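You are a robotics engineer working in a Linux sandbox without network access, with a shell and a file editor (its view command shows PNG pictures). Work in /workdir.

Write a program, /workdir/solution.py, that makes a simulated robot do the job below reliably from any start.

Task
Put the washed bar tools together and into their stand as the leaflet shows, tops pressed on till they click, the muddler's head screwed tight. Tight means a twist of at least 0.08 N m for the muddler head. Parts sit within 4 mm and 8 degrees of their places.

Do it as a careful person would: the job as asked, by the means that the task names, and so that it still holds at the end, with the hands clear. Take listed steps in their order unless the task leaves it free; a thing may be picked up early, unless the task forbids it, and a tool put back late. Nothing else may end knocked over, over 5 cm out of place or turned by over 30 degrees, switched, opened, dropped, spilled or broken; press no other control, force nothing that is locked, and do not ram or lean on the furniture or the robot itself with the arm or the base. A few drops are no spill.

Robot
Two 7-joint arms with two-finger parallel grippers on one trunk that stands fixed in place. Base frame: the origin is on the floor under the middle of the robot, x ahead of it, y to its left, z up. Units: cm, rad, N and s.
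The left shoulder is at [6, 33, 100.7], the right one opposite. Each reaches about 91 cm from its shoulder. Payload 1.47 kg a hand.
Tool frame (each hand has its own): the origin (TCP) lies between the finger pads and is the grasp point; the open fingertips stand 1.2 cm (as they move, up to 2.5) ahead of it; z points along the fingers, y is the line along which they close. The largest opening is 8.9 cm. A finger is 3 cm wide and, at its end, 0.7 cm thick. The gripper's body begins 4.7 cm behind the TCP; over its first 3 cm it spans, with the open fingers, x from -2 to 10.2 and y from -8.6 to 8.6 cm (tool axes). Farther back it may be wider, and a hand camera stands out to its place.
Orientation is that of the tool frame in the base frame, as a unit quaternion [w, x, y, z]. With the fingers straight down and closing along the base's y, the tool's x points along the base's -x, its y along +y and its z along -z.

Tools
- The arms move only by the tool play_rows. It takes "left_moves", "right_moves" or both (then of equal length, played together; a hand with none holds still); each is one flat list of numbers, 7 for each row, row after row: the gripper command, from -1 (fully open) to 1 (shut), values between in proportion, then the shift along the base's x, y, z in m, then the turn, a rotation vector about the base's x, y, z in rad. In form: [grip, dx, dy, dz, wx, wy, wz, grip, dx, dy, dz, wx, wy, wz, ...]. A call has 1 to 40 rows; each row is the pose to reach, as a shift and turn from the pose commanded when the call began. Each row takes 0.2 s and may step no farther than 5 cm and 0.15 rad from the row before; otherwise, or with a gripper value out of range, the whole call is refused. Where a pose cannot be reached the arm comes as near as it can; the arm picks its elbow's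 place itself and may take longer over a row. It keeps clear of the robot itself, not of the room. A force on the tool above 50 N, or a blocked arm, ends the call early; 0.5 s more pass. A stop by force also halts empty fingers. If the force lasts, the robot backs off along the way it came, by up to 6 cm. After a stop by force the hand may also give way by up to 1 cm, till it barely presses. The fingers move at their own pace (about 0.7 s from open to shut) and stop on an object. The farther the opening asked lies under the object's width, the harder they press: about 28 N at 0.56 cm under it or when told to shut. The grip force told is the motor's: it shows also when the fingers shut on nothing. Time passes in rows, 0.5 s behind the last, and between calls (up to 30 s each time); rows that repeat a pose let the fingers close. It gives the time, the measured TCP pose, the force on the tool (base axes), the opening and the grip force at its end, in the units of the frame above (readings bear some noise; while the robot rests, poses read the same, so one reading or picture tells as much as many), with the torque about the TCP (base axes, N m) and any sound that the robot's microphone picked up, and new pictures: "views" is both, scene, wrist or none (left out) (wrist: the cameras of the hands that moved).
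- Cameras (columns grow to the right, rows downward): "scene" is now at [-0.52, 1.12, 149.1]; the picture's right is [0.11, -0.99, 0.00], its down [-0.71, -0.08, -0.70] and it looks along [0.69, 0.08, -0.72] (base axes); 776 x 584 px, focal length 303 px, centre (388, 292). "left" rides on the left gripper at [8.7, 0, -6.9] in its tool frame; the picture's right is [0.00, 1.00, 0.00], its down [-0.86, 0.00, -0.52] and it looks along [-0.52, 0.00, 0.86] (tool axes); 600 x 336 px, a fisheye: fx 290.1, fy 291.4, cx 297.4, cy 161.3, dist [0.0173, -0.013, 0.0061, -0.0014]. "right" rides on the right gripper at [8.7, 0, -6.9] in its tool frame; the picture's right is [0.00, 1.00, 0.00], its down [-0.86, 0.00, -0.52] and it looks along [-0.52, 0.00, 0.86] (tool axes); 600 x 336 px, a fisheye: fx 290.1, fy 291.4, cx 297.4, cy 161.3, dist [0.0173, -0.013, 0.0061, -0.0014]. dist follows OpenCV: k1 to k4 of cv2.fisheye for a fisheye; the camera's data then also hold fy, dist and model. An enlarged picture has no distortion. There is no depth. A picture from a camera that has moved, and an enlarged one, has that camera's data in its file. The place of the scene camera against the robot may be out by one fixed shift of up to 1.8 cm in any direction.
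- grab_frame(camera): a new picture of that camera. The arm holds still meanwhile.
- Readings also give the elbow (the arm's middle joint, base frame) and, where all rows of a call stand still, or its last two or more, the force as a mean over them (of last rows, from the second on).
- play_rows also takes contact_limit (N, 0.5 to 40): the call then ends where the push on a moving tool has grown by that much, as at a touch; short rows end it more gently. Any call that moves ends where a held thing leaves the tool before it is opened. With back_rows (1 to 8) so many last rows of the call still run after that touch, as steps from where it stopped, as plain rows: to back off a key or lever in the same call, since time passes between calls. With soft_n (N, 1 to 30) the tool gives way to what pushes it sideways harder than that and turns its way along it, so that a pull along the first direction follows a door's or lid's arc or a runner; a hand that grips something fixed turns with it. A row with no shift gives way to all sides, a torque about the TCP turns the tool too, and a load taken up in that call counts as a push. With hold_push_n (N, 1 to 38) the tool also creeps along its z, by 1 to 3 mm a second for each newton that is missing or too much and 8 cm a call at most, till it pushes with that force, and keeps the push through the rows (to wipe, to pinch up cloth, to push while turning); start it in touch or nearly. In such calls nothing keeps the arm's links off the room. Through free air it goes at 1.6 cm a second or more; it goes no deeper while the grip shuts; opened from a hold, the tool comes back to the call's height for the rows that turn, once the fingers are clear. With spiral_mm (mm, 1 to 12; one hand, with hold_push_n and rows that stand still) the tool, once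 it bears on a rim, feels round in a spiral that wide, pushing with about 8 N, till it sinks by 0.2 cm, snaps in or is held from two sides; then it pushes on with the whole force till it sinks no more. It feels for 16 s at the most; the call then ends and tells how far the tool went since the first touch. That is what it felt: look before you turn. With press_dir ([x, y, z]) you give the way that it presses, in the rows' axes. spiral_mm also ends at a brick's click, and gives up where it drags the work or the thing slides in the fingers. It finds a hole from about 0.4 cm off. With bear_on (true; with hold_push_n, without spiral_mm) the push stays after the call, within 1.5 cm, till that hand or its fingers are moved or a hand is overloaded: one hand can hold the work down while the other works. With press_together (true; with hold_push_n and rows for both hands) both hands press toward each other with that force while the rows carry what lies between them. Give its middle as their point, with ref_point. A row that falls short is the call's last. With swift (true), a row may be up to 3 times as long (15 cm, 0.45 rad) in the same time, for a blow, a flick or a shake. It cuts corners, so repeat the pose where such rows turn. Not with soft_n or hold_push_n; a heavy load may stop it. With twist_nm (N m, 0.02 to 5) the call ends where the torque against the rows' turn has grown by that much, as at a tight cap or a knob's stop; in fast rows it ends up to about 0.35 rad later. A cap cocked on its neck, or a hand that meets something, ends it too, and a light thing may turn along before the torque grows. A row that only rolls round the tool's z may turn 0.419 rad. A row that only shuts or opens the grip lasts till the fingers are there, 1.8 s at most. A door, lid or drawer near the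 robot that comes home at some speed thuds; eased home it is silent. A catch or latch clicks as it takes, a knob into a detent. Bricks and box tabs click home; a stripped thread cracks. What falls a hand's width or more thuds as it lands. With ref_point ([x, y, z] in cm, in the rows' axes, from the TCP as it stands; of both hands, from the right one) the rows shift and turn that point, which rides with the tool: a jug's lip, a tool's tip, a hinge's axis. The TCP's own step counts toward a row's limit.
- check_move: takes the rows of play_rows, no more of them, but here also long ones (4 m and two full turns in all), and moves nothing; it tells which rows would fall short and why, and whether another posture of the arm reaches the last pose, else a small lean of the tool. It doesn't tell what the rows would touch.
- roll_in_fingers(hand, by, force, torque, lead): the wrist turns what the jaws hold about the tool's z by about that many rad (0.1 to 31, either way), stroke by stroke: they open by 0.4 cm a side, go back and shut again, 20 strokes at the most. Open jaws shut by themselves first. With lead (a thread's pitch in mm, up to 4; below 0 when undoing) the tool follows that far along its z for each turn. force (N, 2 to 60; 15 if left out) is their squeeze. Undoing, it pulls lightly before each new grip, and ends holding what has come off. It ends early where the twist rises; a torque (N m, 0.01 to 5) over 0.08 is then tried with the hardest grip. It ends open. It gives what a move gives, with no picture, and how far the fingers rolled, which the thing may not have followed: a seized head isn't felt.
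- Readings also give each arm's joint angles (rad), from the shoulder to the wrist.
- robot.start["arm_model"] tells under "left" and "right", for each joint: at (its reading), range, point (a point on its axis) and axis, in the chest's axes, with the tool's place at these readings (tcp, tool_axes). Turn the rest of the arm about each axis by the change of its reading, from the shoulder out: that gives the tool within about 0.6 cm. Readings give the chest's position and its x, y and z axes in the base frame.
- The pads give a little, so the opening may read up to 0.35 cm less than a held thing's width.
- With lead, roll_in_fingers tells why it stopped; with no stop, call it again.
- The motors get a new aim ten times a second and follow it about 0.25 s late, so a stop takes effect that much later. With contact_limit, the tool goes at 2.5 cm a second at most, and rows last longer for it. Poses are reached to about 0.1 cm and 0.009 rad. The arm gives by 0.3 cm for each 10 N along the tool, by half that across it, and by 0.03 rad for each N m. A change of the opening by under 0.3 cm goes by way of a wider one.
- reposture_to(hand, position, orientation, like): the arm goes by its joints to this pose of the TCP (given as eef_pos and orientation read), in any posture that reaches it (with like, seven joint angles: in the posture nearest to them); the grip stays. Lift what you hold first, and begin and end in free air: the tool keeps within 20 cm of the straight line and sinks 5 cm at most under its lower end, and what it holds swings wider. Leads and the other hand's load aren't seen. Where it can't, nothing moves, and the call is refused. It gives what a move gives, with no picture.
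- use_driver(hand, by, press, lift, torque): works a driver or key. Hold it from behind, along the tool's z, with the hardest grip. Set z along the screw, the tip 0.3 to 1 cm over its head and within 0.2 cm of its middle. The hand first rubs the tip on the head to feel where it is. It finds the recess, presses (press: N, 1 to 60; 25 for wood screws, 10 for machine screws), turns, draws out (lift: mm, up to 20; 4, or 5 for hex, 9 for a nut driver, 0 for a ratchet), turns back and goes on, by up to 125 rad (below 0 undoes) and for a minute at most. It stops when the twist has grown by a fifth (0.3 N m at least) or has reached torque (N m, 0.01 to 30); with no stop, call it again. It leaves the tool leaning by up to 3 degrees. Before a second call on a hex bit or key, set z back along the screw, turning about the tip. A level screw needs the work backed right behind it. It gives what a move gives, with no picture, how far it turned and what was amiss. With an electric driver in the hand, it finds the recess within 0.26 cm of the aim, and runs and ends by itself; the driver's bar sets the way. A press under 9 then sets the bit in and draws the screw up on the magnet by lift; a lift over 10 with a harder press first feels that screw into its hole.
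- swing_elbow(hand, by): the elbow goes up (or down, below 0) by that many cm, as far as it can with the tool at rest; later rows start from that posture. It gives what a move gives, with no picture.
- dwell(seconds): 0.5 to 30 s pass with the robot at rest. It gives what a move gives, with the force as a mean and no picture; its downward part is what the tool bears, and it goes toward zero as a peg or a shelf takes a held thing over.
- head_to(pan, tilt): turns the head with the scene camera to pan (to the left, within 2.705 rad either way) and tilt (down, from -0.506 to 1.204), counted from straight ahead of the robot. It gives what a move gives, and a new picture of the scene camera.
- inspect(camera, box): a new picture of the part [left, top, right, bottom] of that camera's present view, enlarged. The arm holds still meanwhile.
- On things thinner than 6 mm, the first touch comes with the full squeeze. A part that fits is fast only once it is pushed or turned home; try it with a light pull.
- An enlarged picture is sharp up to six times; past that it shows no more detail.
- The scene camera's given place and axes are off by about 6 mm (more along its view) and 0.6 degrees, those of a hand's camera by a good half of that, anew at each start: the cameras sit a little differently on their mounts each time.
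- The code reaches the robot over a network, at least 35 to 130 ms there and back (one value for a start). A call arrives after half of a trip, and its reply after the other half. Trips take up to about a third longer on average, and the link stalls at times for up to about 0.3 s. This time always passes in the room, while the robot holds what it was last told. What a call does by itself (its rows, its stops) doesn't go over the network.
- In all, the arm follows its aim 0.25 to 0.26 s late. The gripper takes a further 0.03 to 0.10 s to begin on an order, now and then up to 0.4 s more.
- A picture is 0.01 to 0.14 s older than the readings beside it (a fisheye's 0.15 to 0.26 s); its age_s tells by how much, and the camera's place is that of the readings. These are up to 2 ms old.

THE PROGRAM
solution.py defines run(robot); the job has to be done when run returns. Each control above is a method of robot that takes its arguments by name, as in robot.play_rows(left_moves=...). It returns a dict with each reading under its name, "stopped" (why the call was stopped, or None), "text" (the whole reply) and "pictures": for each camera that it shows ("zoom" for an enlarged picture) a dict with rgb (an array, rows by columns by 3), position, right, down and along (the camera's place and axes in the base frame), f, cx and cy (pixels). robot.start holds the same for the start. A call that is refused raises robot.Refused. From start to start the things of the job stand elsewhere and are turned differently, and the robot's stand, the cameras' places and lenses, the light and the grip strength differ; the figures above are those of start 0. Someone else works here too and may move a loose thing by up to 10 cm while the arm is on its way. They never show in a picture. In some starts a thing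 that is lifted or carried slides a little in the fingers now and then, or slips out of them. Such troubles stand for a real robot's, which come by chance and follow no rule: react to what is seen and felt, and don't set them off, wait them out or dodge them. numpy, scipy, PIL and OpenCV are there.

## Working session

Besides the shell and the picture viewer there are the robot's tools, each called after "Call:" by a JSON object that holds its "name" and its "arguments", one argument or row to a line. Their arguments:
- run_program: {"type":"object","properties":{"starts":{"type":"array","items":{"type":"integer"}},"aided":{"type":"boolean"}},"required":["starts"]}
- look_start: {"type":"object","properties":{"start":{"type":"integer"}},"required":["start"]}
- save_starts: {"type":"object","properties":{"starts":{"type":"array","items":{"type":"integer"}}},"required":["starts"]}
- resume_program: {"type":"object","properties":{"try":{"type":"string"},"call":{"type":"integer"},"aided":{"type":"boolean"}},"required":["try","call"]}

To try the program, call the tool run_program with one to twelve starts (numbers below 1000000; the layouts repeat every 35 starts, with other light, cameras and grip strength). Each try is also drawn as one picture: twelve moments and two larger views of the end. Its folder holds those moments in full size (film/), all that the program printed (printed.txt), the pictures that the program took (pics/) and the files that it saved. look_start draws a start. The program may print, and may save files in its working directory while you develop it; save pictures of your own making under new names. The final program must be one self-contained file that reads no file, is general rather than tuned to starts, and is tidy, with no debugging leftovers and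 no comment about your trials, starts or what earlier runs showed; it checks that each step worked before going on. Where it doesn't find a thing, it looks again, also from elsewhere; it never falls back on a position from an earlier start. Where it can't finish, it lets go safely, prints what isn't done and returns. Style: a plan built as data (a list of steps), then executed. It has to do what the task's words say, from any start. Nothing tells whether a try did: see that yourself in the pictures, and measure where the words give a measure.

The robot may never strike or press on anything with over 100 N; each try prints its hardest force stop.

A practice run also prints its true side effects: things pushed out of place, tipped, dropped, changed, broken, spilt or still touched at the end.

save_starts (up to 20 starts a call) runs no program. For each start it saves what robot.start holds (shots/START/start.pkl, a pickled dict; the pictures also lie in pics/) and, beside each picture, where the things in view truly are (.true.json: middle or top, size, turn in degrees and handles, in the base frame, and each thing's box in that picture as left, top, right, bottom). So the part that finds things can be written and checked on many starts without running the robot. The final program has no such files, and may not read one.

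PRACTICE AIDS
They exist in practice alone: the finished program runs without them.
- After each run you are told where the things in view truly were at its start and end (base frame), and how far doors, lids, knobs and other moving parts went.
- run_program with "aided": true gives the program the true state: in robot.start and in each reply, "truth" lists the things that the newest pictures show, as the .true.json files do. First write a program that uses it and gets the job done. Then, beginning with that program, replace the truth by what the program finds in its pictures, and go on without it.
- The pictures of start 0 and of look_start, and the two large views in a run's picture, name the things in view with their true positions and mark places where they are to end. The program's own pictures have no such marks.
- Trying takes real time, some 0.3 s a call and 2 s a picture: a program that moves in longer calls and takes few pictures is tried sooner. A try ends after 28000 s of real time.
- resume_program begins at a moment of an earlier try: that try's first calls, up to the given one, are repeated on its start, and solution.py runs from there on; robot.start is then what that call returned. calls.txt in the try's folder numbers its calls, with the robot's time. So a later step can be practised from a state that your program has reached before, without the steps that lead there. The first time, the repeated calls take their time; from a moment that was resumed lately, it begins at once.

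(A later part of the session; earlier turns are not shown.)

```bash
cd /workdir/dev && cat src/p1_geometry.py && cat src/p6_planner.py
```

```text
"""Assemble the bar tool set in its stand, in the order of the leaflet.

Lengths are in cm and angles in degrees unless a name says otherwise. Every
part is found by fitting the edges of its known shape to the pictures.
"""
import contextlib
import functools
import itertools
from collections import namedtuple

import cv2
import numpy as np
from scipy.spatial import cKDTree
from scipy.spatial.transform import Rotation

# --------------------------------------------------------------------------
# Geometry
# --------------------------------------------------------------------------

UP = np.array([0.0, 0.0, 1.0])


class Trouble(Exception):
    """A step did not go as planned; the message says what was seen or felt."""


class Blocked(Trouble):
    """An arm did not get to where it was sent."""


class Stuck(Trouble):
    """There is no way to do a step as things stand."""


def norm(v):
    return np.sqrt(np.einsum('...i,...i', v, v))


def unit(v):
    return v / (norm(v)[..., None] + 1e-12)


def level(v):
    return np.asarray(v) * [1, 1, 0]


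def turn(rotvec):
    """Rotation matrix of a rotation vector (rad)."""
    return cv2.Rodrigues(np.asarray(rotvec, float))[0]


def rotvec(matrix):
    return Rotation.from_matrix(matrix).as_rotvec()


def about_z(degrees):
    return turn([0, 0, np.radians(degrees)])


def about_y(degrees):
    return turn([0, np.radians(degrees), 0])


def bearing(v):
    return np.degrees(np.arctan2(v[1], v[0]))


def wrapped(degrees, period=360):
    return (degrees + period / 2) % period - period / 2


def fan(step, count):
    """Angles to both sides of 0, smallest first."""
    return sorted(range(-count * step, count * step + 1, step), key=abs)


class Pose:
    """A position p and a rotation matrix R."""

    def __init__(self, p=(0, 0, 0), R=None):
        self.p = np.array(p, float)
        self.R = np.eye(3) if R is None else R

    def __matmul__(self, other):
        return Pose(self.apply(other.p), self.R @ other.R)

    def __add__(self, shift):
        return Pose(self.p + shift, self.R)

    def inverse(self):
        R = np.linalg.inv(self.R)
        return Pose(-R @ self.p, R)

    def apply(self, points):
        return np.asarray(points) @ self.R.T + self.p

    def local(self, points):
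        return (np.asarray(points) - self.p) @ self.R

    def at_height(self, z):
        return Pose([self.p[0], self.p[1], z], self.R)

    def turned(self, R, centre):
        return Pose(centre + R @ (self.p - centre), R @ self.R)

    @property
    def axis(self):
        return self.R[:, 2]

    @property
    def tilt(self):
        return np.degrees(np.arccos(np.clip(self.R[2, 2], -1, 1)))

    @property
    def yaw(self):
        return bearing(self.R[:, 1]) - 90


def askew(pose):
    return 15 < pose.tilt < 165


def spun(pose, degrees):
    return pose @ Pose(R=about_z(degrees))


def line(a, b, step, turn_step=0.13):
    """Poses from a (left out) to b, at most step cm and turn_step rad apart."""
    w = rotvec(b.R @ a.R.T)
    n = int(max(1, np.ceil(norm(b.p - a.p) / step), np.ceil(norm(w) / turn_step)))
    return [Pose(a.p + (b.p - a.p) * i / n, turn(w * i / n) @ a.R) for i in range(1, n + 1)]


def polyline(poses, step, turn_step=0.13):
    return [p for a, b in zip(poses, poses[1:]) for p in line(a, b, step, turn_step)]


def attitude(heading, pitch):
    """Tool axes: fingers leaning from straight down toward heading, camera on top."""
    return about_z(heading) @ about_y(-pitch) @ np.diag([1.0, -1.0, -1.0])


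class Boxes:
    """A rigid set of boxes, each given as (centre, axes, half sizes)."""

    def __init__(self, boxes):
        self.centres, self.axes, self.halves = (np.array(x, float) for x in zip(*boxes))
        self._rows = self.axes.transpose(2, 0, 1).copy()
        self._origins, self._halves = (self._rows * self.centres).sum(2)[..., None], self.halves.T[..., None]

    def _local(self, points):
        """The points' coordinates by axis, box and point."""
        return self._rows @ points.T - self._origins

    def distance(self, points):
        """Signed distance from each point to the nearest box."""
        d = np.abs(self._local(points)) - self._halves
        return (np.sqrt((np.maximum(d, 0) ** 2).sum(0)) + np.minimum(d.max(0), 0)).min(0)

    def hides(self, points, eye, margin=0.0):
        """Which points have a box between them and the eye; the eye's own housing does not count."""
        start, end, half = self._local(points), self._local(eye[None]), self._halves + margin
        a, b = (-half - start) / (end - start + 1e-9), (half - start) / (end - start + 1e-9)
        crossed = np.maximum(np.minimum(a, b).max(0), 0) < np.minimum(np.maximum(a, b).min(0), 1)
        return (crossed & (np.abs(end) > half + 1).any(0)).any(0)

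    def bounds(self):
        return self.skin.min(0), self.skin.max(0)

    def skin(self):
        points = []
        for centre, axes, half in zip(self.centres, self.axes, self.halves):
            grid = np.stack(np.meshgrid(*[np.linspace(-h, h, int(1.5 * h) + 2) for h in half]), -1)
            grid = grid.reshape(-1, 3)
            points.append(centre + grid[(np.abs(grid) > half - 1e-6).any(1)] @ axes.T)
        return np.vstack(points)


def box(low, high):
    low, high = np.array(low, float), np.array(high, float)
    return (low + high) / 2, np.eye(3), (high - low) / 2


def bar(a, b, half_width, half_thickness, across=(1.0, 0.0, 0.0)):
    a, b = np.array(a, float), np.array(b, float)
    along = unit(b - a)
    across = unit(across - (along @ across) * along)
    axes = np.column_stack([across, np.cross(along, across), along])
    return (a + b) / 2, axes, (half_width, half_thickness, norm(b - a) / 2)



# --------------------------------------------------------------------------
# Planning grips and paths that touch nothing else
# --------------------------------------------------------------------------

# For each kind: heights of the fingers' lowest corner over its foot, and leans of the tool, best first.
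GRIPS = {
    'body': ((5.5, 6.5, 7.6), (30, 20, 40)), 'top': ((3.85,), (25, 15, 35)), 'cap': ((0.5,), (25, 15, 35)),
    'bottle': ((7.7,), (30, 20, 40)), 'pourer': ((1.55,), (20, 28, 12, 36)), 'handle': ((9, 10.4), (30, 20, 40)),
    'head': ((0.7,), (22, 30, 14, 38)), 'reamer': ((7.3,), (30, 20, 40)), 'large thimble': ((4, 4.8), (30, 20, 40)),
    'small thimble': ((3.6,), (30, 20, 40)), 'pick': ((6.7, 5.9), (33, 25, 40, 17)),
    'stirrer': ((9.4, 8), (33, 25, 40)), 'julep': ((3.8,), (46, 54, 60)),
}
# Boxes in the stand's frame that are taken to be full of other things.
BEYOND_WORK_AREA = Boxes([box([-23, 44, -5], [40, 99, 4]), box([-23, -99, -5], [40, -46, 4]),
                          box([17, -99, -5], [40, -39, 32]), box([31, -99, -5], [60, 99, 60])])
# Heights on the handle and leans of the tool for holding it while its head is screwed on.
HOLDS = ((7.6, 88), (8.4, 88), (6.8, 82))
ROOMY, AMPLE, TIGHT = 1.6, 1.2, 0.45
CRUISE = 97.0
LIFT, SLIDE = 3.0, 1.6
# Leans of the tool against a part's axis, and depths of the axis between the fingers, for parts that are hard to get at.
ODD_PITCHES = (65, 55, 75, 45, 82, 90, 30, 15, 105, 120, 135)
ODD_DEPTHS = (1.7, 1.3, 0.9, 0.6, 0.4, 0.25, 0.12, 0, -0.15, -0.3)

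Grip = namedtuple('Grip', 'tool width merit', defaults=[0])
Way = namedtuple('Way', 'hand tool hover opening posture room merit arc', defaults=[0])
Transfer = namedtuple('Transfer', 'grip pick place goal')


def corner_grip(shape, height, pitch):
    """A grip on the part's flanks, as the tool's pose in the part's frame and the width held."""
    R = attitude(0, pitch)
    span = height + np.linspace(0.1, min(4.5, 3 / np.sin(np.radians(pitch))), 20)
    width = round(2 * float(shape.radius_at(span).max()), 2)
    return Grip(Pose([-0.4, 0, height] - R @ [-FINGER_HALF_WIDTH, 0, fingertip(width)], R), width)


def cross_grip(shape, height, pitch, depth):
    """A grip across the part, whose axis passes that deep between the fingers; its merit is the length pinched."""
    R, heights = attitude(0, pitch), np.arange(0.05, shape.z[-1], 0.1)
    x, _, z = Pose(height * UP + depth * R[:, 2], R).local(heights[:, None] * UP).T
    margins = np.minimum(FINGER_HALF_WIDTH - np.abs(x), np.minimum(-z, z + 4))
    radii = shape.radius_at(heights) * (margins > 0)
    width = round(2 * float(radii.max()), 2)
    pinched = np.clip(margins[radii > radii.max() - 0.1] / np.clip(width / 2, 0.3, 0.8), 0, 1).sum() / 10
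    return Grip(Pose(height * UP - R @ [0, 0, fingertip(width) - depth], R), width, min(pinched, 1.5))


def from_side(grip, degrees):
    return grip._replace(tool=Pose(R=about_z(degrees)) @ grip.tool)


def grips(thing):
    """The usual grips on a thing, best first; for one with a blade, also from several sides."""
    plain = [corner_grip(thing.shape, height, pitch) for height, pitch in itertools.product(*GRIPS[thing.kind])]
    return [from_side(grip, side) for grip in plain for side in (fan(6, 11) if thing.shape.blade else [0])]


@functools.cache
def odd_grips(shape):
    """For each lean and height the grips across a part, deepest first, that hold it well and meet no wider part."""
    flanks = np.vstack([shape.skin + 0.2 * UP, shape.skin - 0.2 * UP])
    heights = np.arange(0.25 * shape.length, shape.z[-1] + 1.6, max(0.4, shape.length / 13))
    families = [[cross_grip(shape, height, pitch, depth) for depth in ODD_DEPTHS]
                for pitch, height in itertools.product(ODD_PITCHES, heights)]
    return [[grip._replace(merit=grip.merit - 0.06 * norm(grip.tool.apply([0, 0, 1.5]) - shape.centre))
             for grip in family if grip.merit > 0.55
             and clearance(flanks, grip.tool, round(grip.width + 0.2, 1), 0.3) > 0] for family in families]


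def underside(pose):
    """The side of a tilted part that faces down."""
    return bearing(-pose.R[2])


def lowest(tool, gap):
    return (gripper(gap).skin @ tool.R[2]).min() + tool.p[2]


def at_cruise(tool, gap):
    """The pose, lifted if need be till the gripper is above all loose things."""
    return tool + max(0, CRUISE - lowest(tool, gap)) * UP


def parked(hand):
    return Pose([38, hand.side * 48, 114], attitude(-hand.side * 10, 30))


def is_parked(hand):
    return norm(hand.aim.p - parked(hand).p) < 1


def clearance(points, tool, gap, limit=ROOMY):
    """The distance from the gripper to the nearest of the points, up to the limit."""
    shape, (x, y, z) = gripper(gap), tool.R.T @ points.T - (tool.p @ tool.R)[:, None]
    low, high = shape.bounds[0] - limit, shape.bounds[1] + limit
    near = (z > low[2]) & (z < high[2]) & (y > low[1]) & (y < high[1]) & (x > low[0]) & (x < high[0])
    return shape.distance(np.c_[x[near], y[near], z[near]]).min(initial=limit)


def ease(transfer):
    """How good an odd transfer is: a good pinch, room at both ends, and a tool that does not end up level."""
    grip, pick, place, _ = transfer
    return grip.merit + pick.merit + min(pick.room, 0.8) + min(place.room, 0.8) - 2 * max(place.tool.axis[2], -0.45)


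def paths_between(hand, start, goal, floor, low):
    """Paths from over start to over goal at rising heights, straight or round a bend, where low ones climb."""
    roll = np.diff([wrapped(pose.yaw + 180 - hand.heading_to(pose.p)) for pose in (start, goal)])[0]
    swing, across = rotvec(start.R.T @ about_z(-roll) @ goal.R), np.cross(UP, unit(level(goal.p - start.p)))

    def corner(a, b, share):
        return Pose(a.p + share * (b.p - a.p), about_z(share * roll) @ start.R @ turn(share * swing))

    for rise in range(int(123 - floor)):
        a, b = (pose.at_height(max(floor + rise, pose.p[2])) for pose in (start, goal))
        for pull in (0, 7, 14):
            yield [a, corner(a, b, 0.5) + [-pull, 0, 0], b] if pull or abs(roll) > 90 else [a, b]
        if low and rise in (0, 4, 8):
            for share, aside in itertools.product((0.25, 0.45, 0.6, 0.75), fan(4, 3)):
                bend = corner(a, b, share) + aside * across
                yield [a, bend.at_height(a.p[2]), bend.at_height(b.p[2]), b]


class Space:
    """Everything that a hand must keep clear of; the fingers may come close to the host of their part."""

    def __init__(self, world, *ignored, host=None, extra=()):
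        things = world.known(*ignored)
        self.stand = world.stand.pose
        self.host = host.cloud() if host else np.zeros((0, 3))
        self.blocks = [thing for thing in things if isinstance(thing.shape, Block)]
        clouds = [thing.cloud() for thing in things if thing not in self.blocks and thing is not host]
        clouds += [thing.pose.apply(thing.shape.skin + 2 * thing.shape.skin_normals)
                   for thing in things if thing.kind in ('carafe', 'kettle')]
        self.points = np.vstack([*clouds, *extra, np.zeros((1, 3))])
        self.tree = cKDTree(self.points)

    def over_surfaces(self, points):
        """How far each point is from the counter and the blocks."""
        return np.min([points[:, 2] - COUNTER,
                       *(block.shape.solid.distance(block.pose.local(points)) for block in self.blocks)], 0)

    def room(self, tool, gap, limit=ROOMY):
        """The gripper's clearance, up to the limit; the fingertips may all but touch a support."""
        shape = gripper(gap)
        skin = tool.apply(shape.skin)
        low = skin[:, 2] < COUNTER + 7
        surfaces = self.over_surfaces(skin[low])
        surfaces[(shape.skin[low, 2] > -1) & (surfaces > 0.12)] += AMPLE
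        beyond = BEYOND_WORK_AREA.distance(self.stand.local(skin[::9])) + TIGHT
        return min(clearance(self.points, tool, gap, limit), surfaces.min(initial=limit), beyond.min())

    def room_for_part(self, shape, pose, limit=ROOMY):
        return min(self.tree.query(pose.apply(shape.skin[::2]), distance_upper_bound=limit)[0].min(), limit)

    def room_for_arm(self, hand, posture):
        limbs = hand.arm.limbs(posture)
        over_counter = limbs.skin[self.stand.local(limbs.skin)[:, 0] > WORK_AREA[0][0] - 2]
        return min(limbs.distance(self.points[::3]).min(), over_counter[:, 2].min(initial=np.inf) - COUNTER)


class Planner:
    """Plans grips and paths; a pose of the tool at which a grip has failed is used again only for want of another."""

    def __init__(self, world):
        self.world, self.failed = world, []

    def posture(self, hand, tool):
        """An easy posture for a pose of the tool, or None."""
        seeds = [EASY_POSTURE + [-np.radians(hand.heading_to(tool.p)), 0, 0, 0, 0, 0, roll] for roll in (0, 2, -2)]
        if tool.axis[2] > -0.3:
            seeds = [LEVEL_POSTURE * [hand.side, 1, hand.side, 1, hand.side, 1, hand.side]]
        elif tool.R[2, 0] > 0.15 and tool.axis[0] > 0:
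            seeds = seeds[:1]
        for seed in seeds:
            q = hand.arm.solve(tool, seed, 30)
            if q is not None and hand.arm.easy(q):
                return q
        return None

    def way(self, hand, thing, pose, grip, space, lift):
        """The roomiest way for the hand to come to, or leave, a grip on the thing at this pose, or None."""
        tool = pose @ grip.tool
        room = min(space.room(tool + z * UP, grip.width) for z in np.linspace(0, lift, int(lift / 1.7) + 2))
        if any(norm(tool.p - other.p) < 0.6 and np.trace(tool.R.T @ other.R) > 2.95 for other in self.failed):
            room = min(room, TIGHT + 0.01)
        fits = room >= TIGHT and clearance(space.host, tool, grip.width, 0.3) > 0.12
        posture = self.posture(hand, tool) if fits else None
        if posture is None or space.room_for_arm(hand, posture) < 1:
            return None
        cloud, ahead = np.vstack([pose.apply(thing.shape.skin), space.host]), unit(level(tool.axis))
        back = (cloud @ ahead).min() - (tool.apply([FINGER_HALF_WIDTH, 0, 2.55]) @ ahead) - 1.2
        exits = [UP * (cloud[:, 2].max() + 1.2 - lowest(tool, grip.width))] if tool.axis[2] < -0.3 else []
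        if tool.axis @ ahead > 0.3:
            exits += [tool.axis * back / (tool.axis @ ahead), ahead * back]
        strain = 0.12 * (np.abs(posture - EASY_POSTURE)[[2, 4, 6]].sum() + 2 * max(0, 1.1 - posture[3]))
        strain += 0.3 * (abs(posture[5]) < 0.12)
        best = None
        for rank, (shift, slack) in enumerate(itertools.product(exits, (1.8, 1.2))):
            opening, hover, free = min(round(grip.width + slack, 2), FULL_GAP), tool + shift, room
            needed = max(TIGHT, best.merit + strain + 0.05 * rank if best else 0)
            for p in [tool, *polyline([tool, hover, hover + 3 * UP], 1.3)]:
                if free >= needed:
                    free = min(free, space.room(p, opening)) if clearance(cloud, p, opening, 0.3) >= 0.2 else 0
            if free >= needed and hand.arm.follow(posture, polyline([tool, hover, at_cruise(hover, opening) + UP], 3)):
                best = Way(hand, tool, hover, opening, posture, free, free - 0.05 * rank - strain)
        return best

    def best_way(self, hand, thing, pose, grip, space, lift, heading=None):
        """The best way to a grip, or None; a round part may be taken from any side."""
        wanted = about_z(hand.heading_to(pose.p) if heading is None else heading) @ [1, 0, -3]
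        natural = (underside(pose) if askew(pose) else bearing(wanted @ pose.R)) - bearing(grip.tool.axis)
        spins = [180 * round(natural / 180)] if thing.shape.blade else natural + np.array(fan(15, 6))
        poses = [spun(pose, spin) for spin in spins]
        bounds = [space.room(p @ grip.tool, min(round(grip.width + 1.2, 2), FULL_GAP)) for p in poses]
        best = None
        for bound, pose in sorted(zip(bounds, poses), key=lambda pair: -round(pair[0], 1)):
            if bound < TIGHT or (best and best.room > bound - 0.15):
                break
            way = self.way(hand, thing, pose, grip, space, lift)
            if way and (not best or way.merit > best.merit):
                best = way
        return best

    def space_around(self, thing, ignored):
        """The space in which a thing is to be picked up."""
        host = self.world.goal(thing).host
        on_host = host and host.pose and norm(level(thing.middle - host.middle)) < 2
        return Space(self.world, thing, *ignored, host=host if on_host else None)

    def can_carry(self, thing, transfer, space):
        grip, pick, place, goal = transfer
        return self.route(pick.hand, pick.tool + (self.world.sunk(thing) + LIFT) * UP, pick.posture,
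                          place.tool + (goal.depth + LIFT) * UP, grip.width, space, (thing.shape, grip.tool.inverse()))[0]

    def transfer(self, thing, goal, ignored=()):
        """The best hand, usual grip and ways to take a standing thing and bring it to the goal, or None."""
        if thing.pose.tilt > 15:
            return None
        here, there = self.space_around(thing, ignored), Space(self.world, thing, *ignored, host=goal.host)
        whole, lift = Space(self.world, thing, *ignored), self.world.sunk(thing) + LIFT
        best, best_merit, choice = None, -np.inf, grips(thing)
        hands = sorted(self.world.hands, key=lambda hand: -hand.side * (thing.pose.p[1] + goal.pose.p[1]))
        for (h, hand), (g, grip) in itertools.product(enumerate(hands), enumerate(choice)):
            place = self.best_way(hand, thing, goal.pose, grip, there, goal.depth + LIFT)
            pick = place and self.best_way(hand, thing, thing.pose, grip, here, lift)
            if not pick:
                continue
            merit = min(pick.merit, place.merit) + 0.2 * (pick.merit + place.merit) - 0.2 * g / len(choice) - 0.05 * h
            if merit > best_merit and self.can_carry(thing, Transfer(grip, pick, place, goal), whole):
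                best, best_merit = Transfer(grip, pick, place, goal), merit
                if min(pick.room, place.room) >= AMPLE:
                    break
        return best

    def odd_picks(self, thing, space):
        """For each hand, lean and height, a grip that it can get on a thing and the way to it."""
        pose, lift = thing.pose, self.world.sunk(thing) + LIFT
        sides = underside(pose) + np.array(fan(15, 3)) if askew(pose) else range(0, 360, 15)
        for family in odd_grips(thing.shape):
            options = []
            for side in sides:
                for grip in (from_side(grip, side) for grip in family):
                    room = space.room(pose @ grip.tool, min(round(grip.width + 1.2, 2), FULL_GAP))
                    if room >= TIGHT:
                        options.append((min(room, AMPLE) + grip.merit - abs((pose @ grip.tool).R[2, 1]), grip))
                    if room >= AMPLE:
                        break
            for hand in self.world.hands:
                outward = 0.6 * unit(level(pose.p - hand.arm.shoulder)) @ pose.R
                ranked = sorted(options, key=lambda option: -option[0] - outward @ option[1].tool.axis)[:7]
                ways = ((grip, self.way(hand, thing, pose, grip, space, lift)) for _, grip in ranked)
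                yield from itertools.islice(((grip, way) for grip, way in ways if way), 1)

    def stopovers(self, thing):
        """Places to set a part down so as to take it anew: seated, standing, about to tip upright, or lying."""
        shape = thing.shape
        if thing.name in RACKED:
            seat = self.world.rack_seat(thing)
            if not self.world.collides(thing, seat.pose) and norm(seat.pose.p - thing.pose.p) > 1:
                yield seat
        tilts = [0] * (thing.name in LOOSE) + [22] * bool(shape.length < 2.3 * shape.r[1]) + [90]
        for tilt in tilts:
            for heading in fan(50, 1) if tilt else [0]:
                R = about_z(heading) @ about_y(tilt)
                resting = Pose((shape.sag(R.T[2:])[0] + 0.2 * bool(tilt)) * UP - R @ shape.centre, R)
                yield from itertools.islice(self.free_spots(thing, resting), 3)

    def rescue(self, thing, goal, ignored=()):
        """A transfer for a part that no usual grip gets, to its goal or else to a stopover, or None."""
        whole = Space(self.world, thing, *ignored)
        picks = list(self.odd_picks(thing, self.space_around(thing, ignored)))
        for end in itertools.chain([goal], self.stopovers(thing)) if picks else ():
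            there = Space(self.world, thing, *ignored, host=end.host)
            transfers = [Transfer(grip, pick, self.best_way(pick.hand, thing, end.pose, grip, there, end.depth + LIFT), end)
                         for grip, pick in picks]
            for transfer in sorted((t for t in transfers if t.place), key=lambda t: -ease(t))[:8]:
                if self.can_carry(thing, transfer, whole):
                    return transfer
        return None

    def delivery(self, hand, goal, heading):
        """The way to the goal for a load as it really sits in the fingers, and the path to above it, if it has one."""
        thing, grip, drop = hand.load, Grip(hand.hold.inverse(), hand.gap), goal.depth + LIFT
        space, whole, ways = Space(self.world, thing, host=goal.host), Space(self.world, thing), []
        for way in filter(None, (self.best_way(hand, thing, goal.pose, grip, space, drop, heading + by)
                                 for by in fan(30, 1))):
            path, _ = self.route(hand, hand.aim, hand.joints, way.tool + drop * UP, grip.width, whole,
                                 (thing.shape, hand.hold))
            if path:
                return way, path
            ways.append(way)
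        if not ways:
            raise Trouble(f'the hand finds no room to set the {thing.name} down')
        return ways[0], None

    def free_spots(self, thing, resting=Pose(), sweep=()):
        """Places on the counter for a thing, well clear of all else and of the gripper's sweep, handiest first."""
        space, (low, high), found = Space(self.world, thing), self.world.area(-4), []
        for xy in sorted(lattice(low, high, 2), key=lambda xy: norm(xy - thing.pose.p[:2]) + 1.5 * norm(xy * [1, 0.5])):
            pose = resting + [*xy, COUNTER]
            cloud = pose.apply(thing.shape.skin[::2])
            if (all(norm(xy - other) > 7 for other in found) and cloud[:, 0].min() > low[0]
                    and space.room_for_part(thing.shape, pose, 4) >= 4
                    and all(block.shape.solid.distance(block.pose.local(cloud)).min() > 2.5 for block in space.blocks)
                    and all(clearance(cloud, tool, gap, 2.5) >= 2.5 for tool, gap in sweep)):
                found.append(xy)
                yield Goal(None, pose.p, 0, pose.R)

    def way_home(self, hand, start, posture, gap, extra=()):
        """A path for the empty hand up and back to where it can swing freely, and its posture there."""
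        space = Space(self.world, extra=extra)
        for end in (parked(hand), Pose([self.world.stand.pose.p[0] - 14, hand.side * 28, 118], start.R)):
            path, last = self.route(hand, start, posture, end, gap, space)
            if path:
                return path, last
        return None, None

    def screwing(self, head, handle, ignored=()):
        """Ways for one hand to hold the handle from the front and for the other to turn the head, or None."""
        best, best_merit = None, -np.inf
        space = Space(self.world, handle, head, *ignored)
        for holder, turner in itertools.permutations(self.world.hands):
            holds = [self.way(holder, handle, spun(handle.pose, heading - handle.pose.yaw),
                              cross_grip(handle.shape, height, pitch, 1.2), space, 0)
                     for (height, pitch), heading in itertools.product(HOLDS, fan(8, 4))]
            for hold in sorted(filter(None, holds), key=lambda way: -round(way.room, 1))[:6]:
                stroke = self.stroke(turner, head, handle, hold)
                merit = stroke and min(hold.room, stroke.room) + stroke.arc / 100
                if stroke and merit > best_merit:
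                    best, best_merit = (hold, stroke), merit
                if best_merit > AMPLE + 0.7:
                    return best
        return best

    def stroke(self, hand, head, handle, hold):
        """The longest clockwise turn of the head that keeps clear of the holding hand, or None."""
        holder = hold.tool.apply(gripper(hold.opening).skin)
        space, best, best_merit = Space(self.world, head, host=handle, extra=[holder]), None, 0
        for grip in grips(head):
            start = None
            for heading in range(80, -81, -10):
                pose = spun(head.pose, heading - head.pose.yaw)
                tool = pose @ grip.tool
                free = min(space.room(tool + z * UP, grip.width + 1.2) for z in (0, -0.6))
                postures = start and free > 0.8 and hand.arm.follow(posture, [tool])
                if postures and angle < 90:
                    posture, angle, room = postures[-1], angle + 10, min(room, free)
                    if angle >= 40 and angle + 40 * room > best_merit:
                        best, best_merit = start._replace(room=room, arc=angle), angle + 40 * room
                else:
                    start = free > 0.8 and self.way(hand, head, pose, grip, space, 0)
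                    posture, angle, room = start and start.posture, 0, free
        return best

    def route(self, hand, start, posture, goal, gap, space, load=None):
        """The corners of a clear path that the arm can follow, and its last posture.

        A load, given as its shape and its pose in the tool frame, is kept low, but has room to slide a little.
        """
        def clear(tool):
            if not load:
                return space.room(tool, gap, 3) > 2.5
            shape, parts = load[0], [tool @ load[1] + -sag * UP for sag in (SLIDE, 0)]
            return (space.over_surfaces(parts[0].apply(shape.skin)).min() > 1.2 and space.room(tool, gap) > 1.5
                    and all(space.room_for_part(shape, part) > 1.2 for part in parts))

        def exposure(path):
            """How long, how high and how near the counter's edge the load travels."""
            points = np.array([pose.p for pose in (start, *path, goal)])
            middles = (points[1:] + points[:-1]) / 2
            near_edge = np.maximum(0, self.world.area()[0][0] + 12 - middles[:, 0])
            return norm(np.diff(points, axis=0)) @ (3 + middles[:, 2] - points[:, 2].min() + 0.3 * near_edge)

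        if load:
            paths = sorted(paths_between(hand, start, goal, min(start.p[2], goal.p[2]), low=True), key=exposure)
        else:
            floor = CRUISE + max(pose.p[2] - lowest(pose, gap) for pose in (start, goal))
            paths = paths_between(hand, start, goal, min(floor, 112), low=False)
        clear_paths = (path for path in paths if all(map(clear, path)) and all(map(clear, polyline(path, 1.5))))
        for path in itertools.islice(clear_paths, 12):
            postures = hand.arm.follow(posture, polyline([start, *path, goal], 2.5))
            if postures and min(space.room_for_arm(hand, q) for q in postures[::3]) > 1:
                return [*path, goal], postures[-1]
        return None, None
```

```bash
cd /workdir/dev && cat src/p7_job.py src/p8_plan.py
```

```text
# --------------------------------------------------------------------------
# Looking around
# --------------------------------------------------------------------------

SEARCHES = 2


class Lookout:
    """Finds the things, and finds them again when they have moved."""

    def __init__(self, eyes, world, planner):
        self.eyes, self.world, self.planner = eyes, world, planner
        self.frames, self.first_views = [], []

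    def from_head(self):
        """Enlarged views of the two halves of the work area."""
        return [self.eyes.part('scene', frame) for frame in self.frames]

    def retire(self, hand):
        hand.rise(110)
        hand.swing(parked(hand), EASY_POSTURE)

    def from_above(self, hand, points):
        """Views straight down on each of the points."""
        views = []
        for point in points:
            R = attitude(hand.heading_to(point), 30)
            hand.move(Pose(point - R @ self.eyes.on_tool[hand.name].p, R).at_height(104))
            self.eyes.steady()
            views.append(self.eyes.whole(hand.name))
        return views

    def sweep(self, hand):
        """Views of the hand's half of the work area."""
        tour = ((-11, 29), (7, 29), (7, 9), (-11, 9))
        return self.from_above(hand, [self.world.stand.pose.p + [x, hand.side * y, 0] for x, y in tour])

    def around_stand(self, hand):
        """Enlarged views of the stand from three sides."""
        views, stand = [], self.world.stand
        for aside, pitch in ((-35, 35), (0, 48), (35, 35)):
            hand.move(self.eyes.aim_at(hand, stand.middle + 2 * UP, hand.heading_to(stand.middle) + aside, pitch, 102))
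            self.eyes.steady()
            views.append(self.eyes.part(hand.name, (150, 0, 450, 280)))
        return views

    def around_point(self, point, reach):
        """Enlarged views of a place from above and from the sides, taken by the nearest hand that can."""
        views, space = [], Space(self.world)
        for hand in sorted(self.world.hands, key=lambda hand: norm(point - hand.arm.shoulder)):
            for aside, pitch in ((0, 35), (-45, 55), (45, 55), (0, 62)):
                tool = self.eyes.aim_at(hand, point, hand.heading_to(point) + aside, pitch, 104)
                path = len(views) < 3 and self.planner.route(hand, hand.aim, hand.joints, tool, hand.gap, space)[0]
                if path:
                    with contextlib.suppress(Blocked):
                        hand.move(*path)
                    self.eyes.steady()
                    views.append(self.eyes.zoom(hand.name, point + corners([-reach, -reach, -2], [reach, reach, 4])))
            if not is_parked(hand):
                self.retire(hand)
        return views

    def survey(self):
        """Find the stand, set the cameras right by it, and find everything else."""
        world, stand = self.world, self.world.stand
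        for pan, tilt in ((0, 0.75), (0.3, 0.6), (-0.3, 0.9)):
            for camera in self.eyes.cameras.values():
                camera.mount = Pose()
            wide = self.eyes.turn_head(pan, tilt)
            stand.pose = world.find_block(stand, [wide], np.array([45, -25]), np.array([90, 25]))
            if not stand.pose:
                continue
            self.frames = [self.eyes.frame('scene', stand.pose.p + corners([-22, y, -4], [20, y + 50, 8]))
                           for y in (-4, -46)]
            halves, above, close = self.from_head(), [], []
            for hand in world.hands:
                above += self.sweep(hand)
                close += self.around_stand(hand)
                self.retire(hand)
            calibrate(stand, close + halves)
            if min(likeness(stand.shape, stand.pose, [view]) for view in close + halves) > LIKELY:
                break
        else:
            raise Trouble('the stand is not in sight')
        for name in BYSTANDERS:
            low, high = (stand.pose.p[:2] + corner for corner in BYSTANDERS[name])
            world.assign(world.standing_guesses(world[name], [wide], low, high), [wide, *halves])
        rack = world.find_block(world.rack, halves, *world.area()) or world.find_block(world.rack, above, *world.area())
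        if not rack:
            raise Trouble('the rack is not in sight')
        world.rack.pose = world.refit(world.rack, halves + above, rack).pose
        stand.anchor, world.rack.anchor, self.first_views = stand.pose, world.rack.pose, halves
        self.identify(halves + above)

    def identify(self, views):
        """Find the missing things in the views."""
        world = self.world
        head = [view for view in views if view.camera.name == 'scene']
        world.assign([(thing, goal.pose) for thing in world.missing() for goal in world.homes(thing)], views)
        for group in (head, [view for view in views if view not in head]):
            world.assign([guess for thing in world.missing() if thing.name not in RACKED
                          for guess in world.standing_guesses(thing, group, *world.search_area(thing))], views)

    def hunt(self, thing, head):
        """Look closely wherever a part may have fallen, till it is found."""
        world, best, area = self.world, Fit(None, 0.45 if thing.searches else 0.6), self.world.area(6)
        for view, first in zip(head, self.first_views):
            view.novel = view.changes(first) & view.open_ground(*area) & first.open_ground(*area)
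        for point, doubt in world.suspect_points(thing, head):
            close = self.around_point(point, thing.shape.bound + doubt)
            for view in close:
                view.novel = view.open_ground(*area, point[2])
            best = best_of([best, world.fit_fallen(thing, head, close, point)])
            if best.score > GOOD:
                break
        stayed = bool(best.pose) and not thing.astray and norm(best.pose.p - thing.last_pose.p) < 0.6
        thing.pose, thing.astray, thing.faint = best.pose, False, stayed

    def keep_track(self):
        """With both hands parked, check the whole scene, and search for what has gone."""
        world, head = self.world, self.from_head()
        for block in (world.stand, world.rack):
            world.track_block(block, head)
        for thing in world.check(world.on_counter(), head):
            thing.lose()
        sought, views = [thing for thing in world.missing() if thing.searches < SEARCHES], list(head)
        for thing in [thing for thing in sought if thing.astray]:
            self.hunt(thing, head)
            thing.searches += 1
        self.identify(views)
        for thing in sought:
            if not thing.pose and thing.last_pose and thing.name not in BYSTANDERS:
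                self.hunt(thing, head)
        for hand in world.hands:
            if not all(thing.pose for thing in sought):
                views += self.sweep(hand)
                self.retire(hand)
                self.identify(views)
        for thing in world.missing():
            thing.searches += 1
            if thing.name in BYSTANDERS:
                thing.pose, thing.faint = thing.last_pose, True

    def glance(self, hand):
        """Make sure that what the hand's camera shows of the counter is as it was."""
        self.eyes.steady()
        world = self.world
        near = [thing for thing in world.on_counter() if thing.name in LOOSE or norm(thing.middle - hand.pose.p) < 35]
        gone = world.check([*near, world.stand, world.rack], [self.eyes.whole(hand.name)])
        for thing in gone:
            if thing.anchor:
                thing.faint = True
            else:
                thing.lose()
        if gone:
            raise Trouble('no longer in place: ' + ', '.join(thing.name for thing in gone))

    def close_ups(self, hand, points):
        """An enlarged view of the points from the hand, then one from the head, made to agree on the nearer block."""
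        world = self.world
        block = min((world.stand, world.rack), key=lambda b: b.shape.solid.distance(b.pose.local(points)).min())
        near = block.shape.solid.distance(block.pose.local(points)).min() < 1
        self.eyes.steady()
        view = self.eyes.zoom(hand.name, points)
        if near:
            world.follow_block(block, view)
        yield view
        view = self.eyes.zoom('scene', points)
        if near:
            register(view, block, world.known(block))
        yield view

    def confirm(self, hand, thing):
        """Look closely at a thing that rests under the hand, and note just where it is."""
        views = []
        for view in self.close_ups(hand, np.vstack([thing.cloud(), around(thing.pose.p, 3)])):
            views.append(view)
            found = self.world.refit(thing, views)
            if found.score > GOOD and not askew(thing.pose):
                break
        if found.score > LIKELY and self.world.reversed(thing, found.pose, views[:1]):
            thing.pose = end_for_end(thing.shape, found.pose)
            raise Trouble(f'the {thing.name} is the other way round')
        if found.score > DOUBTFUL:
            thing.pose = found.pose
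        elif not thing.faint:
            thing.lose()
            raise Trouble(f'the {thing.name} is not where it was')

    def last_look(self):
        """Look at all that stands in the stand from two sides, and forget what is not there."""
        world, views = self.world, self.from_head()
        for hand in world.hands:
            hand.move(self.eyes.aim_at(hand, world.stand.middle + 6 * UP, hand.heading_to(world.stand.middle), 50, 112))
            self.eyes.steady()
            views.append(self.eyes.zoom(hand.name, np.vstack([world.stand.cloud(), world.stand.cloud() + 14 * UP])))
            self.retire(hand)
        for thing in world.check([world[name] for name in LOOSE + RACKED if world.in_place(world[name])], views):
            thing.lose()
        if world.missing():
            for thing in world.missing():
                thing.searches = 0
            self.keep_track()


# --------------------------------------------------------------------------
# Handling the parts
# --------------------------------------------------------------------------

# Where to try a part's foot, from where the pictures put it.
TAPS = [(0, 0), (0, 0), *(about_z(angle)[:2, 0] * radius for radius in (0.17, 0.34)
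                          for angle in (0, 180, 60, 240, 120, 300))]
SIGHT_HEIGHT, FREE_AIR = 2.4, 116.0
PRESS_FORCES = (14, 20, 26)
THREAD_PITCH = 0.15
FULL_THREAD = 1080
FIRM_TORQUE, LEAST_TORQUE = 0.15, 0.1


class Job:
    def __init__(self, robot):
        self.link = Link(robot)
        self.hands = [Hand(self.link, name) for name in ('left', 'right')]
        self.world = World(self.hands)
        self.eyes = Eyes(self.link, self.hands)
        self.planner = Planner(self.world)
        self.lookout = Lookout(self.eyes, self.world, self.planner)
        self.fastened, self.screwed = set(), 0

    def begin(self):
        for hand in self.hands:
            hand.swing(parked(hand), EASY_POSTURE)
        self.lookout.survey()

    def other_arm(self, hand):
        other = self.hands[hand is self.hands[0]]
        return [other.pose.apply(gripper(other.gap).skin), other.arm.limbs(other.joints).skin]

    @contextlib.contextmanager
    def trying(self, way):
        """Remember a way on which the arm is blocked, so that another is planned next time."""
        try:
            yield
        except Blocked:
            self.planner.failed.append(way.tool)
            raise

    def reach(self, way, thing):
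        """Bring the open hand from its parking place round a thing; returns how the grip had to shift."""
        hand, planned = way.hand, thing.pose
        path, posture = self.planner.way_home(hand, way.hover, hand.arm.solve(way.hover, way.posture), way.opening,
                                              self.other_arm(hand))
        if not path:
            raise Trouble(f'there is no clear way to the {thing.name}')
        hand.swing(path[-1], posture)
        hand.move(*path[-2::-1], opening=way.opening)
        self.lookout.glance(hand)
        if hand.feel(way.hover.p - hand.aim.p, 4, 0.5):
            self.missed(thing, way.tool, 'the hand met something over it')
        self.lookout.confirm(hand, thing)
        self.lookout.glance(hand)
        pinch = planned.local(way.tool.apply([0, 0, 1.5]))[2] * UP
        shift = thing.pose.apply(pinch) - planned.apply(pinch)
        if norm(shift) > max(0.3, way.room - 0.3) or thing.pose.axis @ planned.axis < 0.97:
            raise Trouble(f'the {thing.name} is not as it seemed from afar')
        hand.move(way.hover + shift)
        hand.way_out = way.hover + shift
        if not hand.feel(way.tool.p - way.hover.p, 4, 0.5):
            hand.trim(np.zeros(3), way.tool.p + shift, 0.08)
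        elif norm(way.tool.p + shift - hand.pose.p) < 0.3 and askew(planned):
            hand.move(hand.aim + 0.1 * UP)
        else:
            self.missed(thing, way.tool, 'the fingers met something on their way to it')
        return shift

    def missed(self, thing, tool, why):
        """Give up a grip; the thing is then looked at anew."""
        self.planner.failed.append(tool)
        thing.lose(astray=True)
        raise Trouble(f'no grip on the {thing.name}: {why}')

    def close_on(self, hand, thing, width):
        hand.grip(0)
        if not width - 0.45 < hand.gap < width + 0.3 or hand.gap < 0.12:
            self.missed(thing, hand.aim, f'the fingers closed to {hand.gap} cm where it is {width} cm wide')

    def withdraw(self, hand):
        """Open the hand and draw it back from the part it was at."""
        if hand.way_out:
            hand.load = None
            hand.grip(hand.free_opening)
            way_out, hand.way_out = hand.way_out, None
            hand.move(way_out)

    def park(self, hand):
        self.withdraw(hand)
        if not is_parked(hand):
            path, _ = self.planner.way_home(hand, hand.aim, hand.joints, hand.gap, self.other_arm(hand))
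            if path:
                hand.move(*path)
            self.lookout.retire(hand)

    def touch_down(self, hand):
        """Bring the fingertips all but onto the surface, if that is near, so that they get round a thin part."""
        if Space(self.world).over_surfaces(hand.pose.apply(gripper(hand.gap).skin)).min() < 0.5:
            if hand.feel(-0.7 * UP, 3, 0.08):
                hand.move(hand.aim + 0.08 * UP)

    def fetch(self, thing, transfer):
        hand, lift, pose = transfer.pick.hand, self.world.sunk(thing) + LIFT, thing.pose
        hand.free_opening = transfer.pick.opening
        hand.origin = next((home for home in self.world.homes(thing) if norm(home.pose.p - pose.p) < 0.6),
                           Goal(None, pose.p, 0, pose.R))
        self.reach(transfer.pick, thing)
        if transfer.grip.width < 1.5 and askew(pose):
            self.touch_down(hand)
        self.close_on(hand, thing, transfer.grip.width)
        hand.take(thing)
        self.fastened.discard(thing)
        if hand.feel(lift * UP, 10, 0.4):
            raise Trouble(f'the {thing.name} does not come free')
        hand.way_out = None

    def line_up(self, hand, goal, height, aside=(0, 0)):
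        """Hold the load as it is to rest, but this high over the rim; returns how far it had to be moved."""
        part, place = hand.pose @ hand.hold, goal.pose
        R = turn(np.cross(part.axis, place.axis))
        if hand.load.shape.blade and goal.base:
            R = about_z(wrapped(place.yaw - Pose(R=R @ part.R).yaw, 180)) @ R
        foot = place.p + [*aside, goal.depth + height]
        hand.move(hand.aim.turned(R, part.p) + (foot - part.p))
        hand.trim(hand.hold.p, foot, 0.15 * min(height, 1))
        return max(norm(level(foot - part.p)), norm(rotvec(R)) * 5)

    def sight(self, hand, goal):
        """Look at the load and at where it is to go."""
        thing = hand.load
        points = [thing.cloud(), around(goal.pose.p + goal.depth * UP, 3)]
        points += [around(goal.host.pose.p + 3 * UP, 3)] if goal.host else []
        views = list(self.lookout.close_ups(hand, np.vstack(points)))
        self.world.refit_load(hand, views)
        if self.world.reversed(thing, thing.pose, views[:1]) and goal is not hand.origin:
            origin = end_for_end(thing.shape, hand.origin.pose)
            hand.hold, hand.origin = end_for_end(thing.shape, hand.hold), Goal(None, origin.p, 0, origin.R)
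            raise Trouble(f'the {thing.name} is the other way round')
        if goal.host:
            found = self.world.refit(goal.host, views, reaches=(0.15, 0.08, 0.05))
            if found.score > LIKELY:
                goal.host.pose = found.pose

    def short_of(self, hand, goal):
        return (hand.pose @ hand.hold).p[2] - goal.pose.p[2]

    def lower(self, hand, goal):
        """Let the load down till it meets something; True unless that was the rim, which then tells its height."""
        hand.feel(-(self.short_of(hand, goal) + 0.6) * UP, 3, 0.15)
        over_rim = self.short_of(hand, goal) - goal.depth
        if not goal.base or over_rim < -0.45:
            return True
        hand.hold = hand.pose.inverse() @ (hand.pose @ hand.hold + -max(0, over_rim) * UP)
        return False

    def seat(self, hand, goal):
        """Push the load lightly home; True if it is so far in that it may be let go."""
        if goal.base and self.short_of(hand, goal) > 0.25:
            hand.feel(-(self.short_of(hand, goal) + 0.3) * UP, 7, 0.15)
        return self.short_of(hand, goal) < max(0.6, goal.depth / 2)

    def press(self, hand, goal):
        """Press the load down till it clicks; True if it did."""
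        for force in PRESS_FORCES:
            if 'snap' not in self.link.sounds:
                hand.play([hand.aim] * 10, hold_push_n=force, press_dir=[0, 0, -1])
        hand.move(hand.aim + 0.03 * max(0, hand.reading('wrist_force')[2] - 2) * UP)
        return 'snap' in self.link.sounds and 'pop' not in self.link.sounds

    def bring_over(self, hand, goal, heading):
        """Carry the load to over its goal, and see how it sits in the fingers; returns the way to the goal."""
        for _ in range(5):
            way, path = self.planner.delivery(hand, goal, heading)
            if not path:
                hand.feel((FREE_AIR - hand.aim.p[2]) * UP, 4, 2)
                hand.swing(way.tool.at_height(FREE_AIR), way.posture)
                continue
            there = norm(path[-1].p - hand.aim.p) < 2 and norm(rotvec(path[-1].R @ hand.aim.R.T)) < 0.2
            if not (there or hand.carry(*path)):
                self.world.refit_load(hand, list(self.lookout.close_ups(hand, hand.load.cloud())))
                continue
            self.line_up(hand, goal, SIGHT_HEIGHT)
            self.sight(hand, goal)
            if self.line_up(hand, goal, SIGHT_HEIGHT) < 0.35:
                return way
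        raise Trouble(f'the {hand.load.name} does not line up with its place')

    def deliver(self, hand, goal, heading, clicks=False):
        """Carry the load to its goal, seat it and let go of it."""
        thing = hand.load
        for aside in TAPS:
            way = self.bring_over(hand, goal, heading)
            heading = bearing(way.tool.axis)
            self.line_up(hand, goal, 0.3, aside)
            self.link.sounds.clear()
            if self.lower(hand, goal) and (self.press if clicks else self.seat)(hand, goal):
                break
            hand.feel((goal.depth + SIGHT_HEIGHT - self.short_of(hand, goal)) * UP, 12, 0.3)
        else:
            raise Trouble(f'the {thing.name} does not go in')
        if clicks:
            self.fastened.add(thing)
        hand.free_opening, hand.way_out = way.opening, hand.aim + (way.hover.p - way.tool.p)
        self.withdraw(hand)
        if goal.pose.tilt > 5:
            thing.lose(astray=True)
        else:
            thing.pose, thing.faint = Pose(goal.pose.p, about_z(thing.pose.yaw)), False
            self.lookout.confirm(hand, thing)

    def convey(self, thing, transfer, clicks=False):
        with self.trying(transfer.pick):
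            self.fetch(thing, transfer)
        with self.trying(transfer.place):
            self.deliver(transfer.pick.hand, transfer.goal, bearing(transfer.place.tool.axis), clicks)

    def make_room(self, plan, *busy):
        """Make a plan with plan(ignored things), or None; loose parts that are in its way are moved aside first."""
        found = plan(())
        if found:
            return found
        waiting = [thing for thing in self.world.known(*busy) if thing.name in LOOSE and thing.on_counter()]
        ways = [way for way in plan(waiting) or () if isinstance(way, Way)]
        sweep = [(tool, way.opening) for way in ways
                 for tool in [way.tool, *polyline([way.tool, way.hover, at_cruise(way.hover, way.opening)], 1.5)]]
        moved = [self.set_aside(thing, sweep) for thing in waiting
                 if thing.pose and any(clearance(thing.cloud(), tool, gap) < AMPLE for tool, gap in sweep)]
        if not all(thing.pose for thing in busy):
            raise Trouble(f'the {busy[0].name} is out of sight')
        return plan(()) if any(moved) else None

    def set_aside(self, thing, sweep):
        """Move a loose part out of the gripper's sweep; False if there is no way to."""
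        spots = list(itertools.islice(self.planner.free_spots(thing, sweep=sweep), 4))
        transfers = itertools.chain((self.planner.transfer(thing, spot) for spot in spots),
                                    (self.planner.rescue(thing, spot) for spot in spots[:1]))
        transfer = next(filter(None, transfers), None)
        if transfer:
            self.convey(thing, transfer)
            self.park(transfer.pick.hand)
            self.lookout.keep_track()
        return bool(transfer)

    def put(self, thing, clicks=False):
        """Bring a part to its place, or, if no one grip does that, a step nearer to it."""
        goal = self.world.goal(thing)
        transfer = (self.make_room(functools.partial(self.planner.transfer, thing, goal), thing)
                    or self.make_room(functools.partial(self.planner.rescue, thing, goal), thing))
        if not transfer:
            raise Stuck(f'no grip on the {thing.name} keeps clear of the other things')
        self.convey(thing, transfer, clicks and transfer.goal is goal)

    def press_on(self, thing):
        self.put(thing, clicks=True)

    def twist(self, turner, holder, head):
        """The torque (N m) with which the turning hand tightens the head against the holding hand."""
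        self.eyes.steady()
        torques = [hand.reading('torque') + np.cross(hand.pose.p - head.pose.p, hand.reading('wrist_force')) / 100
                   for hand in (turner, holder)]
        return (torques[0] - torques[1])[2] / 2

    def tighten(self, turner, holder, head):
        """Turn on by small steps; True once the twist is firm, or stays high enough while the fingers slip."""
        twists = []
        for _ in range(10):
            turner.play([turner.aim.turned(about_z(-angle), head.pose.p) for angle in (1, 2)])
            twists.append(self.twist(turner, holder, head))
            if twists[-1] >= FIRM_TORQUE:
                return True
        return min(np.median(twists[-6:]), twists[-1]) >= LEAST_TORQUE

    def screw(self, head):
        """Hold the handle with one hand, and turn its head with the other till it is tight."""
        if not self.world.in_place(head):
            return self.put(head)
        handle, width = self.world.goal(head).host, 2 * head.shape.radius
        ways = self.make_room(functools.partial(self.planner.screwing, head, handle), head, handle)
        if not ways:
            raise Stuck('the two hands find no room at the muddler')
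        hold, way = ways
        holder, turner = hold.hand, way.hand
        holder.free_opening, turner.free_opening = hold.opening, way.opening
        with self.trying(hold):
            self.reach(hold, handle)
        self.close_on(holder, handle, 2 * handle.shape.radius)
        with self.trying(way):
            start = way.tool + self.reach(way, head)
        arc = [start.turned(about_z(-angle), head.pose.p) + -angle / 360 * THREAD_PITCH * UP
               for angle in np.linspace(0, way.arc, int(way.arc / 7) + 2)]
        for _ in range(int(2 * FULL_THREAD / way.arc)):
            self.close_on(turner, head, width)
            stiff = turner.play(arc[1:], twist_nm=FIRM_TORQUE)
            if stiff and self.screwed > FULL_THREAD / 4 and self.tighten(turner, holder, head):
                self.fastened.add(head)
                head.pose = head.pose + -FULL_THREAD / 360 * THREAD_PITCH * UP
                return
            back = [pose for pose in arc[::-1] if wrapped(pose.yaw - turner.aim.yaw) > 0]
            if stiff and self.screwed <= FULL_THREAD / 4:
                turner.play(back)  # It has started askew: undo this stroke.
                back = []
            self.screwed += way.arc
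            turner.grip(width + 0.9)
            turner.play(back)
        raise Trouble('it does not get tight')

    def put_back(self, hand):
        if hand.load and not hand.way_out:
            self.deliver(hand, hand.origin, bearing(hand.pose.axis))

    def let_go(self, hand):
        """Let a load that has no place down on what is under it."""
        if hand.load and not hand.way_out:
            thing, hand.way_out = hand.load, hand.aim
            hand.feel((COUNTER - thing.cloud()[:, 2].min() - 0.5) * UP, 2, 0.3)
            hand.load = None
            thing.lose(astray=True)

    def tidy_up(self):
        """Put back whatever is still held, and park the hands."""
        for hand in sorted(self.hands, key=lambda hand: -hand.pose.p[2]):
            for action in (self.put_back, self.let_go, self.park):
                try:
                    action(hand)
                except Trouble as trouble:
                    print(trouble)
            self.park(hand)

    def safely(self, action, *arguments):
        """Do something and tidy up, whatever comes of it; returns the trouble that it met, or None."""
        try:
            action(*arguments)
        except Exception as trouble:
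            print(trouble)
            return trouble
        finally:
            self.tidy_up()


# --------------------------------------------------------------------------
# The plan
# --------------------------------------------------------------------------

Step = namedtuple('Step', 'action part')
PLAN = [
    Step(Job.put, 'body'),
    Step(Job.press_on, 'top'),
    Step(Job.press_on, 'cap'),
    Step(Job.put, 'stirrer 2'),
    Step(Job.put, 'julep'),
    Step(Job.put, 'stirrer 1'),
    Step(Job.put, 'reamer'),
    Step(Job.put, 'handle'),
    Step(Job.put, 'bottle'),
    Step(Job.press_on, 'pourer'),
    Step(Job.put, 'head'),
    Step(Job.screw, 'head'),
    Step(Job.put, 'large thimble'),
    Step(Job.put, 'small thimble'),
    Step(Job.put, 'pick 1'),
    Step(Job.put, 'pick 2'),
    Step(Job.put, 'pick 3'),
    Step(Job.put, 'pick 4'),
]
ATTEMPTS, ROUNDS = 6, 3
PATIENCE = 4500  # s


def is_done(job, step):
    thing = job.world[step.part]
    return job.world.in_place(thing) and (step.action is Job.put or thing in job.fastened)


def is_ready(job, step):
    """Whether the step's part is in sight, and what it goes on is in place."""
    thing = job.world[step.part]
    host = job.world.goal(thing).host
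    return thing.pose and (not host or job.world.in_place(host))


def attempt(job, step):
    """Try a step once, and look at what has come of it; False if there is no use in trying again for now."""
    if job.link.readings['t'] > PATIENCE:
        raise Trouble('the job takes too long')
    trouble = job.safely(step.action, job, job.world[step.part])
    job.safely(job.lookout.keep_track)
    return not isinstance(trouble, Stuck)


def run(robot):
    job = Job(robot)
    try:
        job.begin()
        for _ in range(ROUNDS):
            for step in PLAN:
                for _ in range(ATTEMPTS):
                    if is_done(job, step) or not is_ready(job, step) or not attempt(job, step):
                        break
            job.safely(job.lookout.last_look)
            if all(is_done(job, step) for step in PLAN):
                break
    except Exception as trouble:
        print(f'stopped: {trouble}')
    undone = [f'{step.action.__name__} {step.part}' for step in PLAN if not is_done(job, step)]
    print('not done: ' + ', '.join(undone) if undone else 'all done')
```

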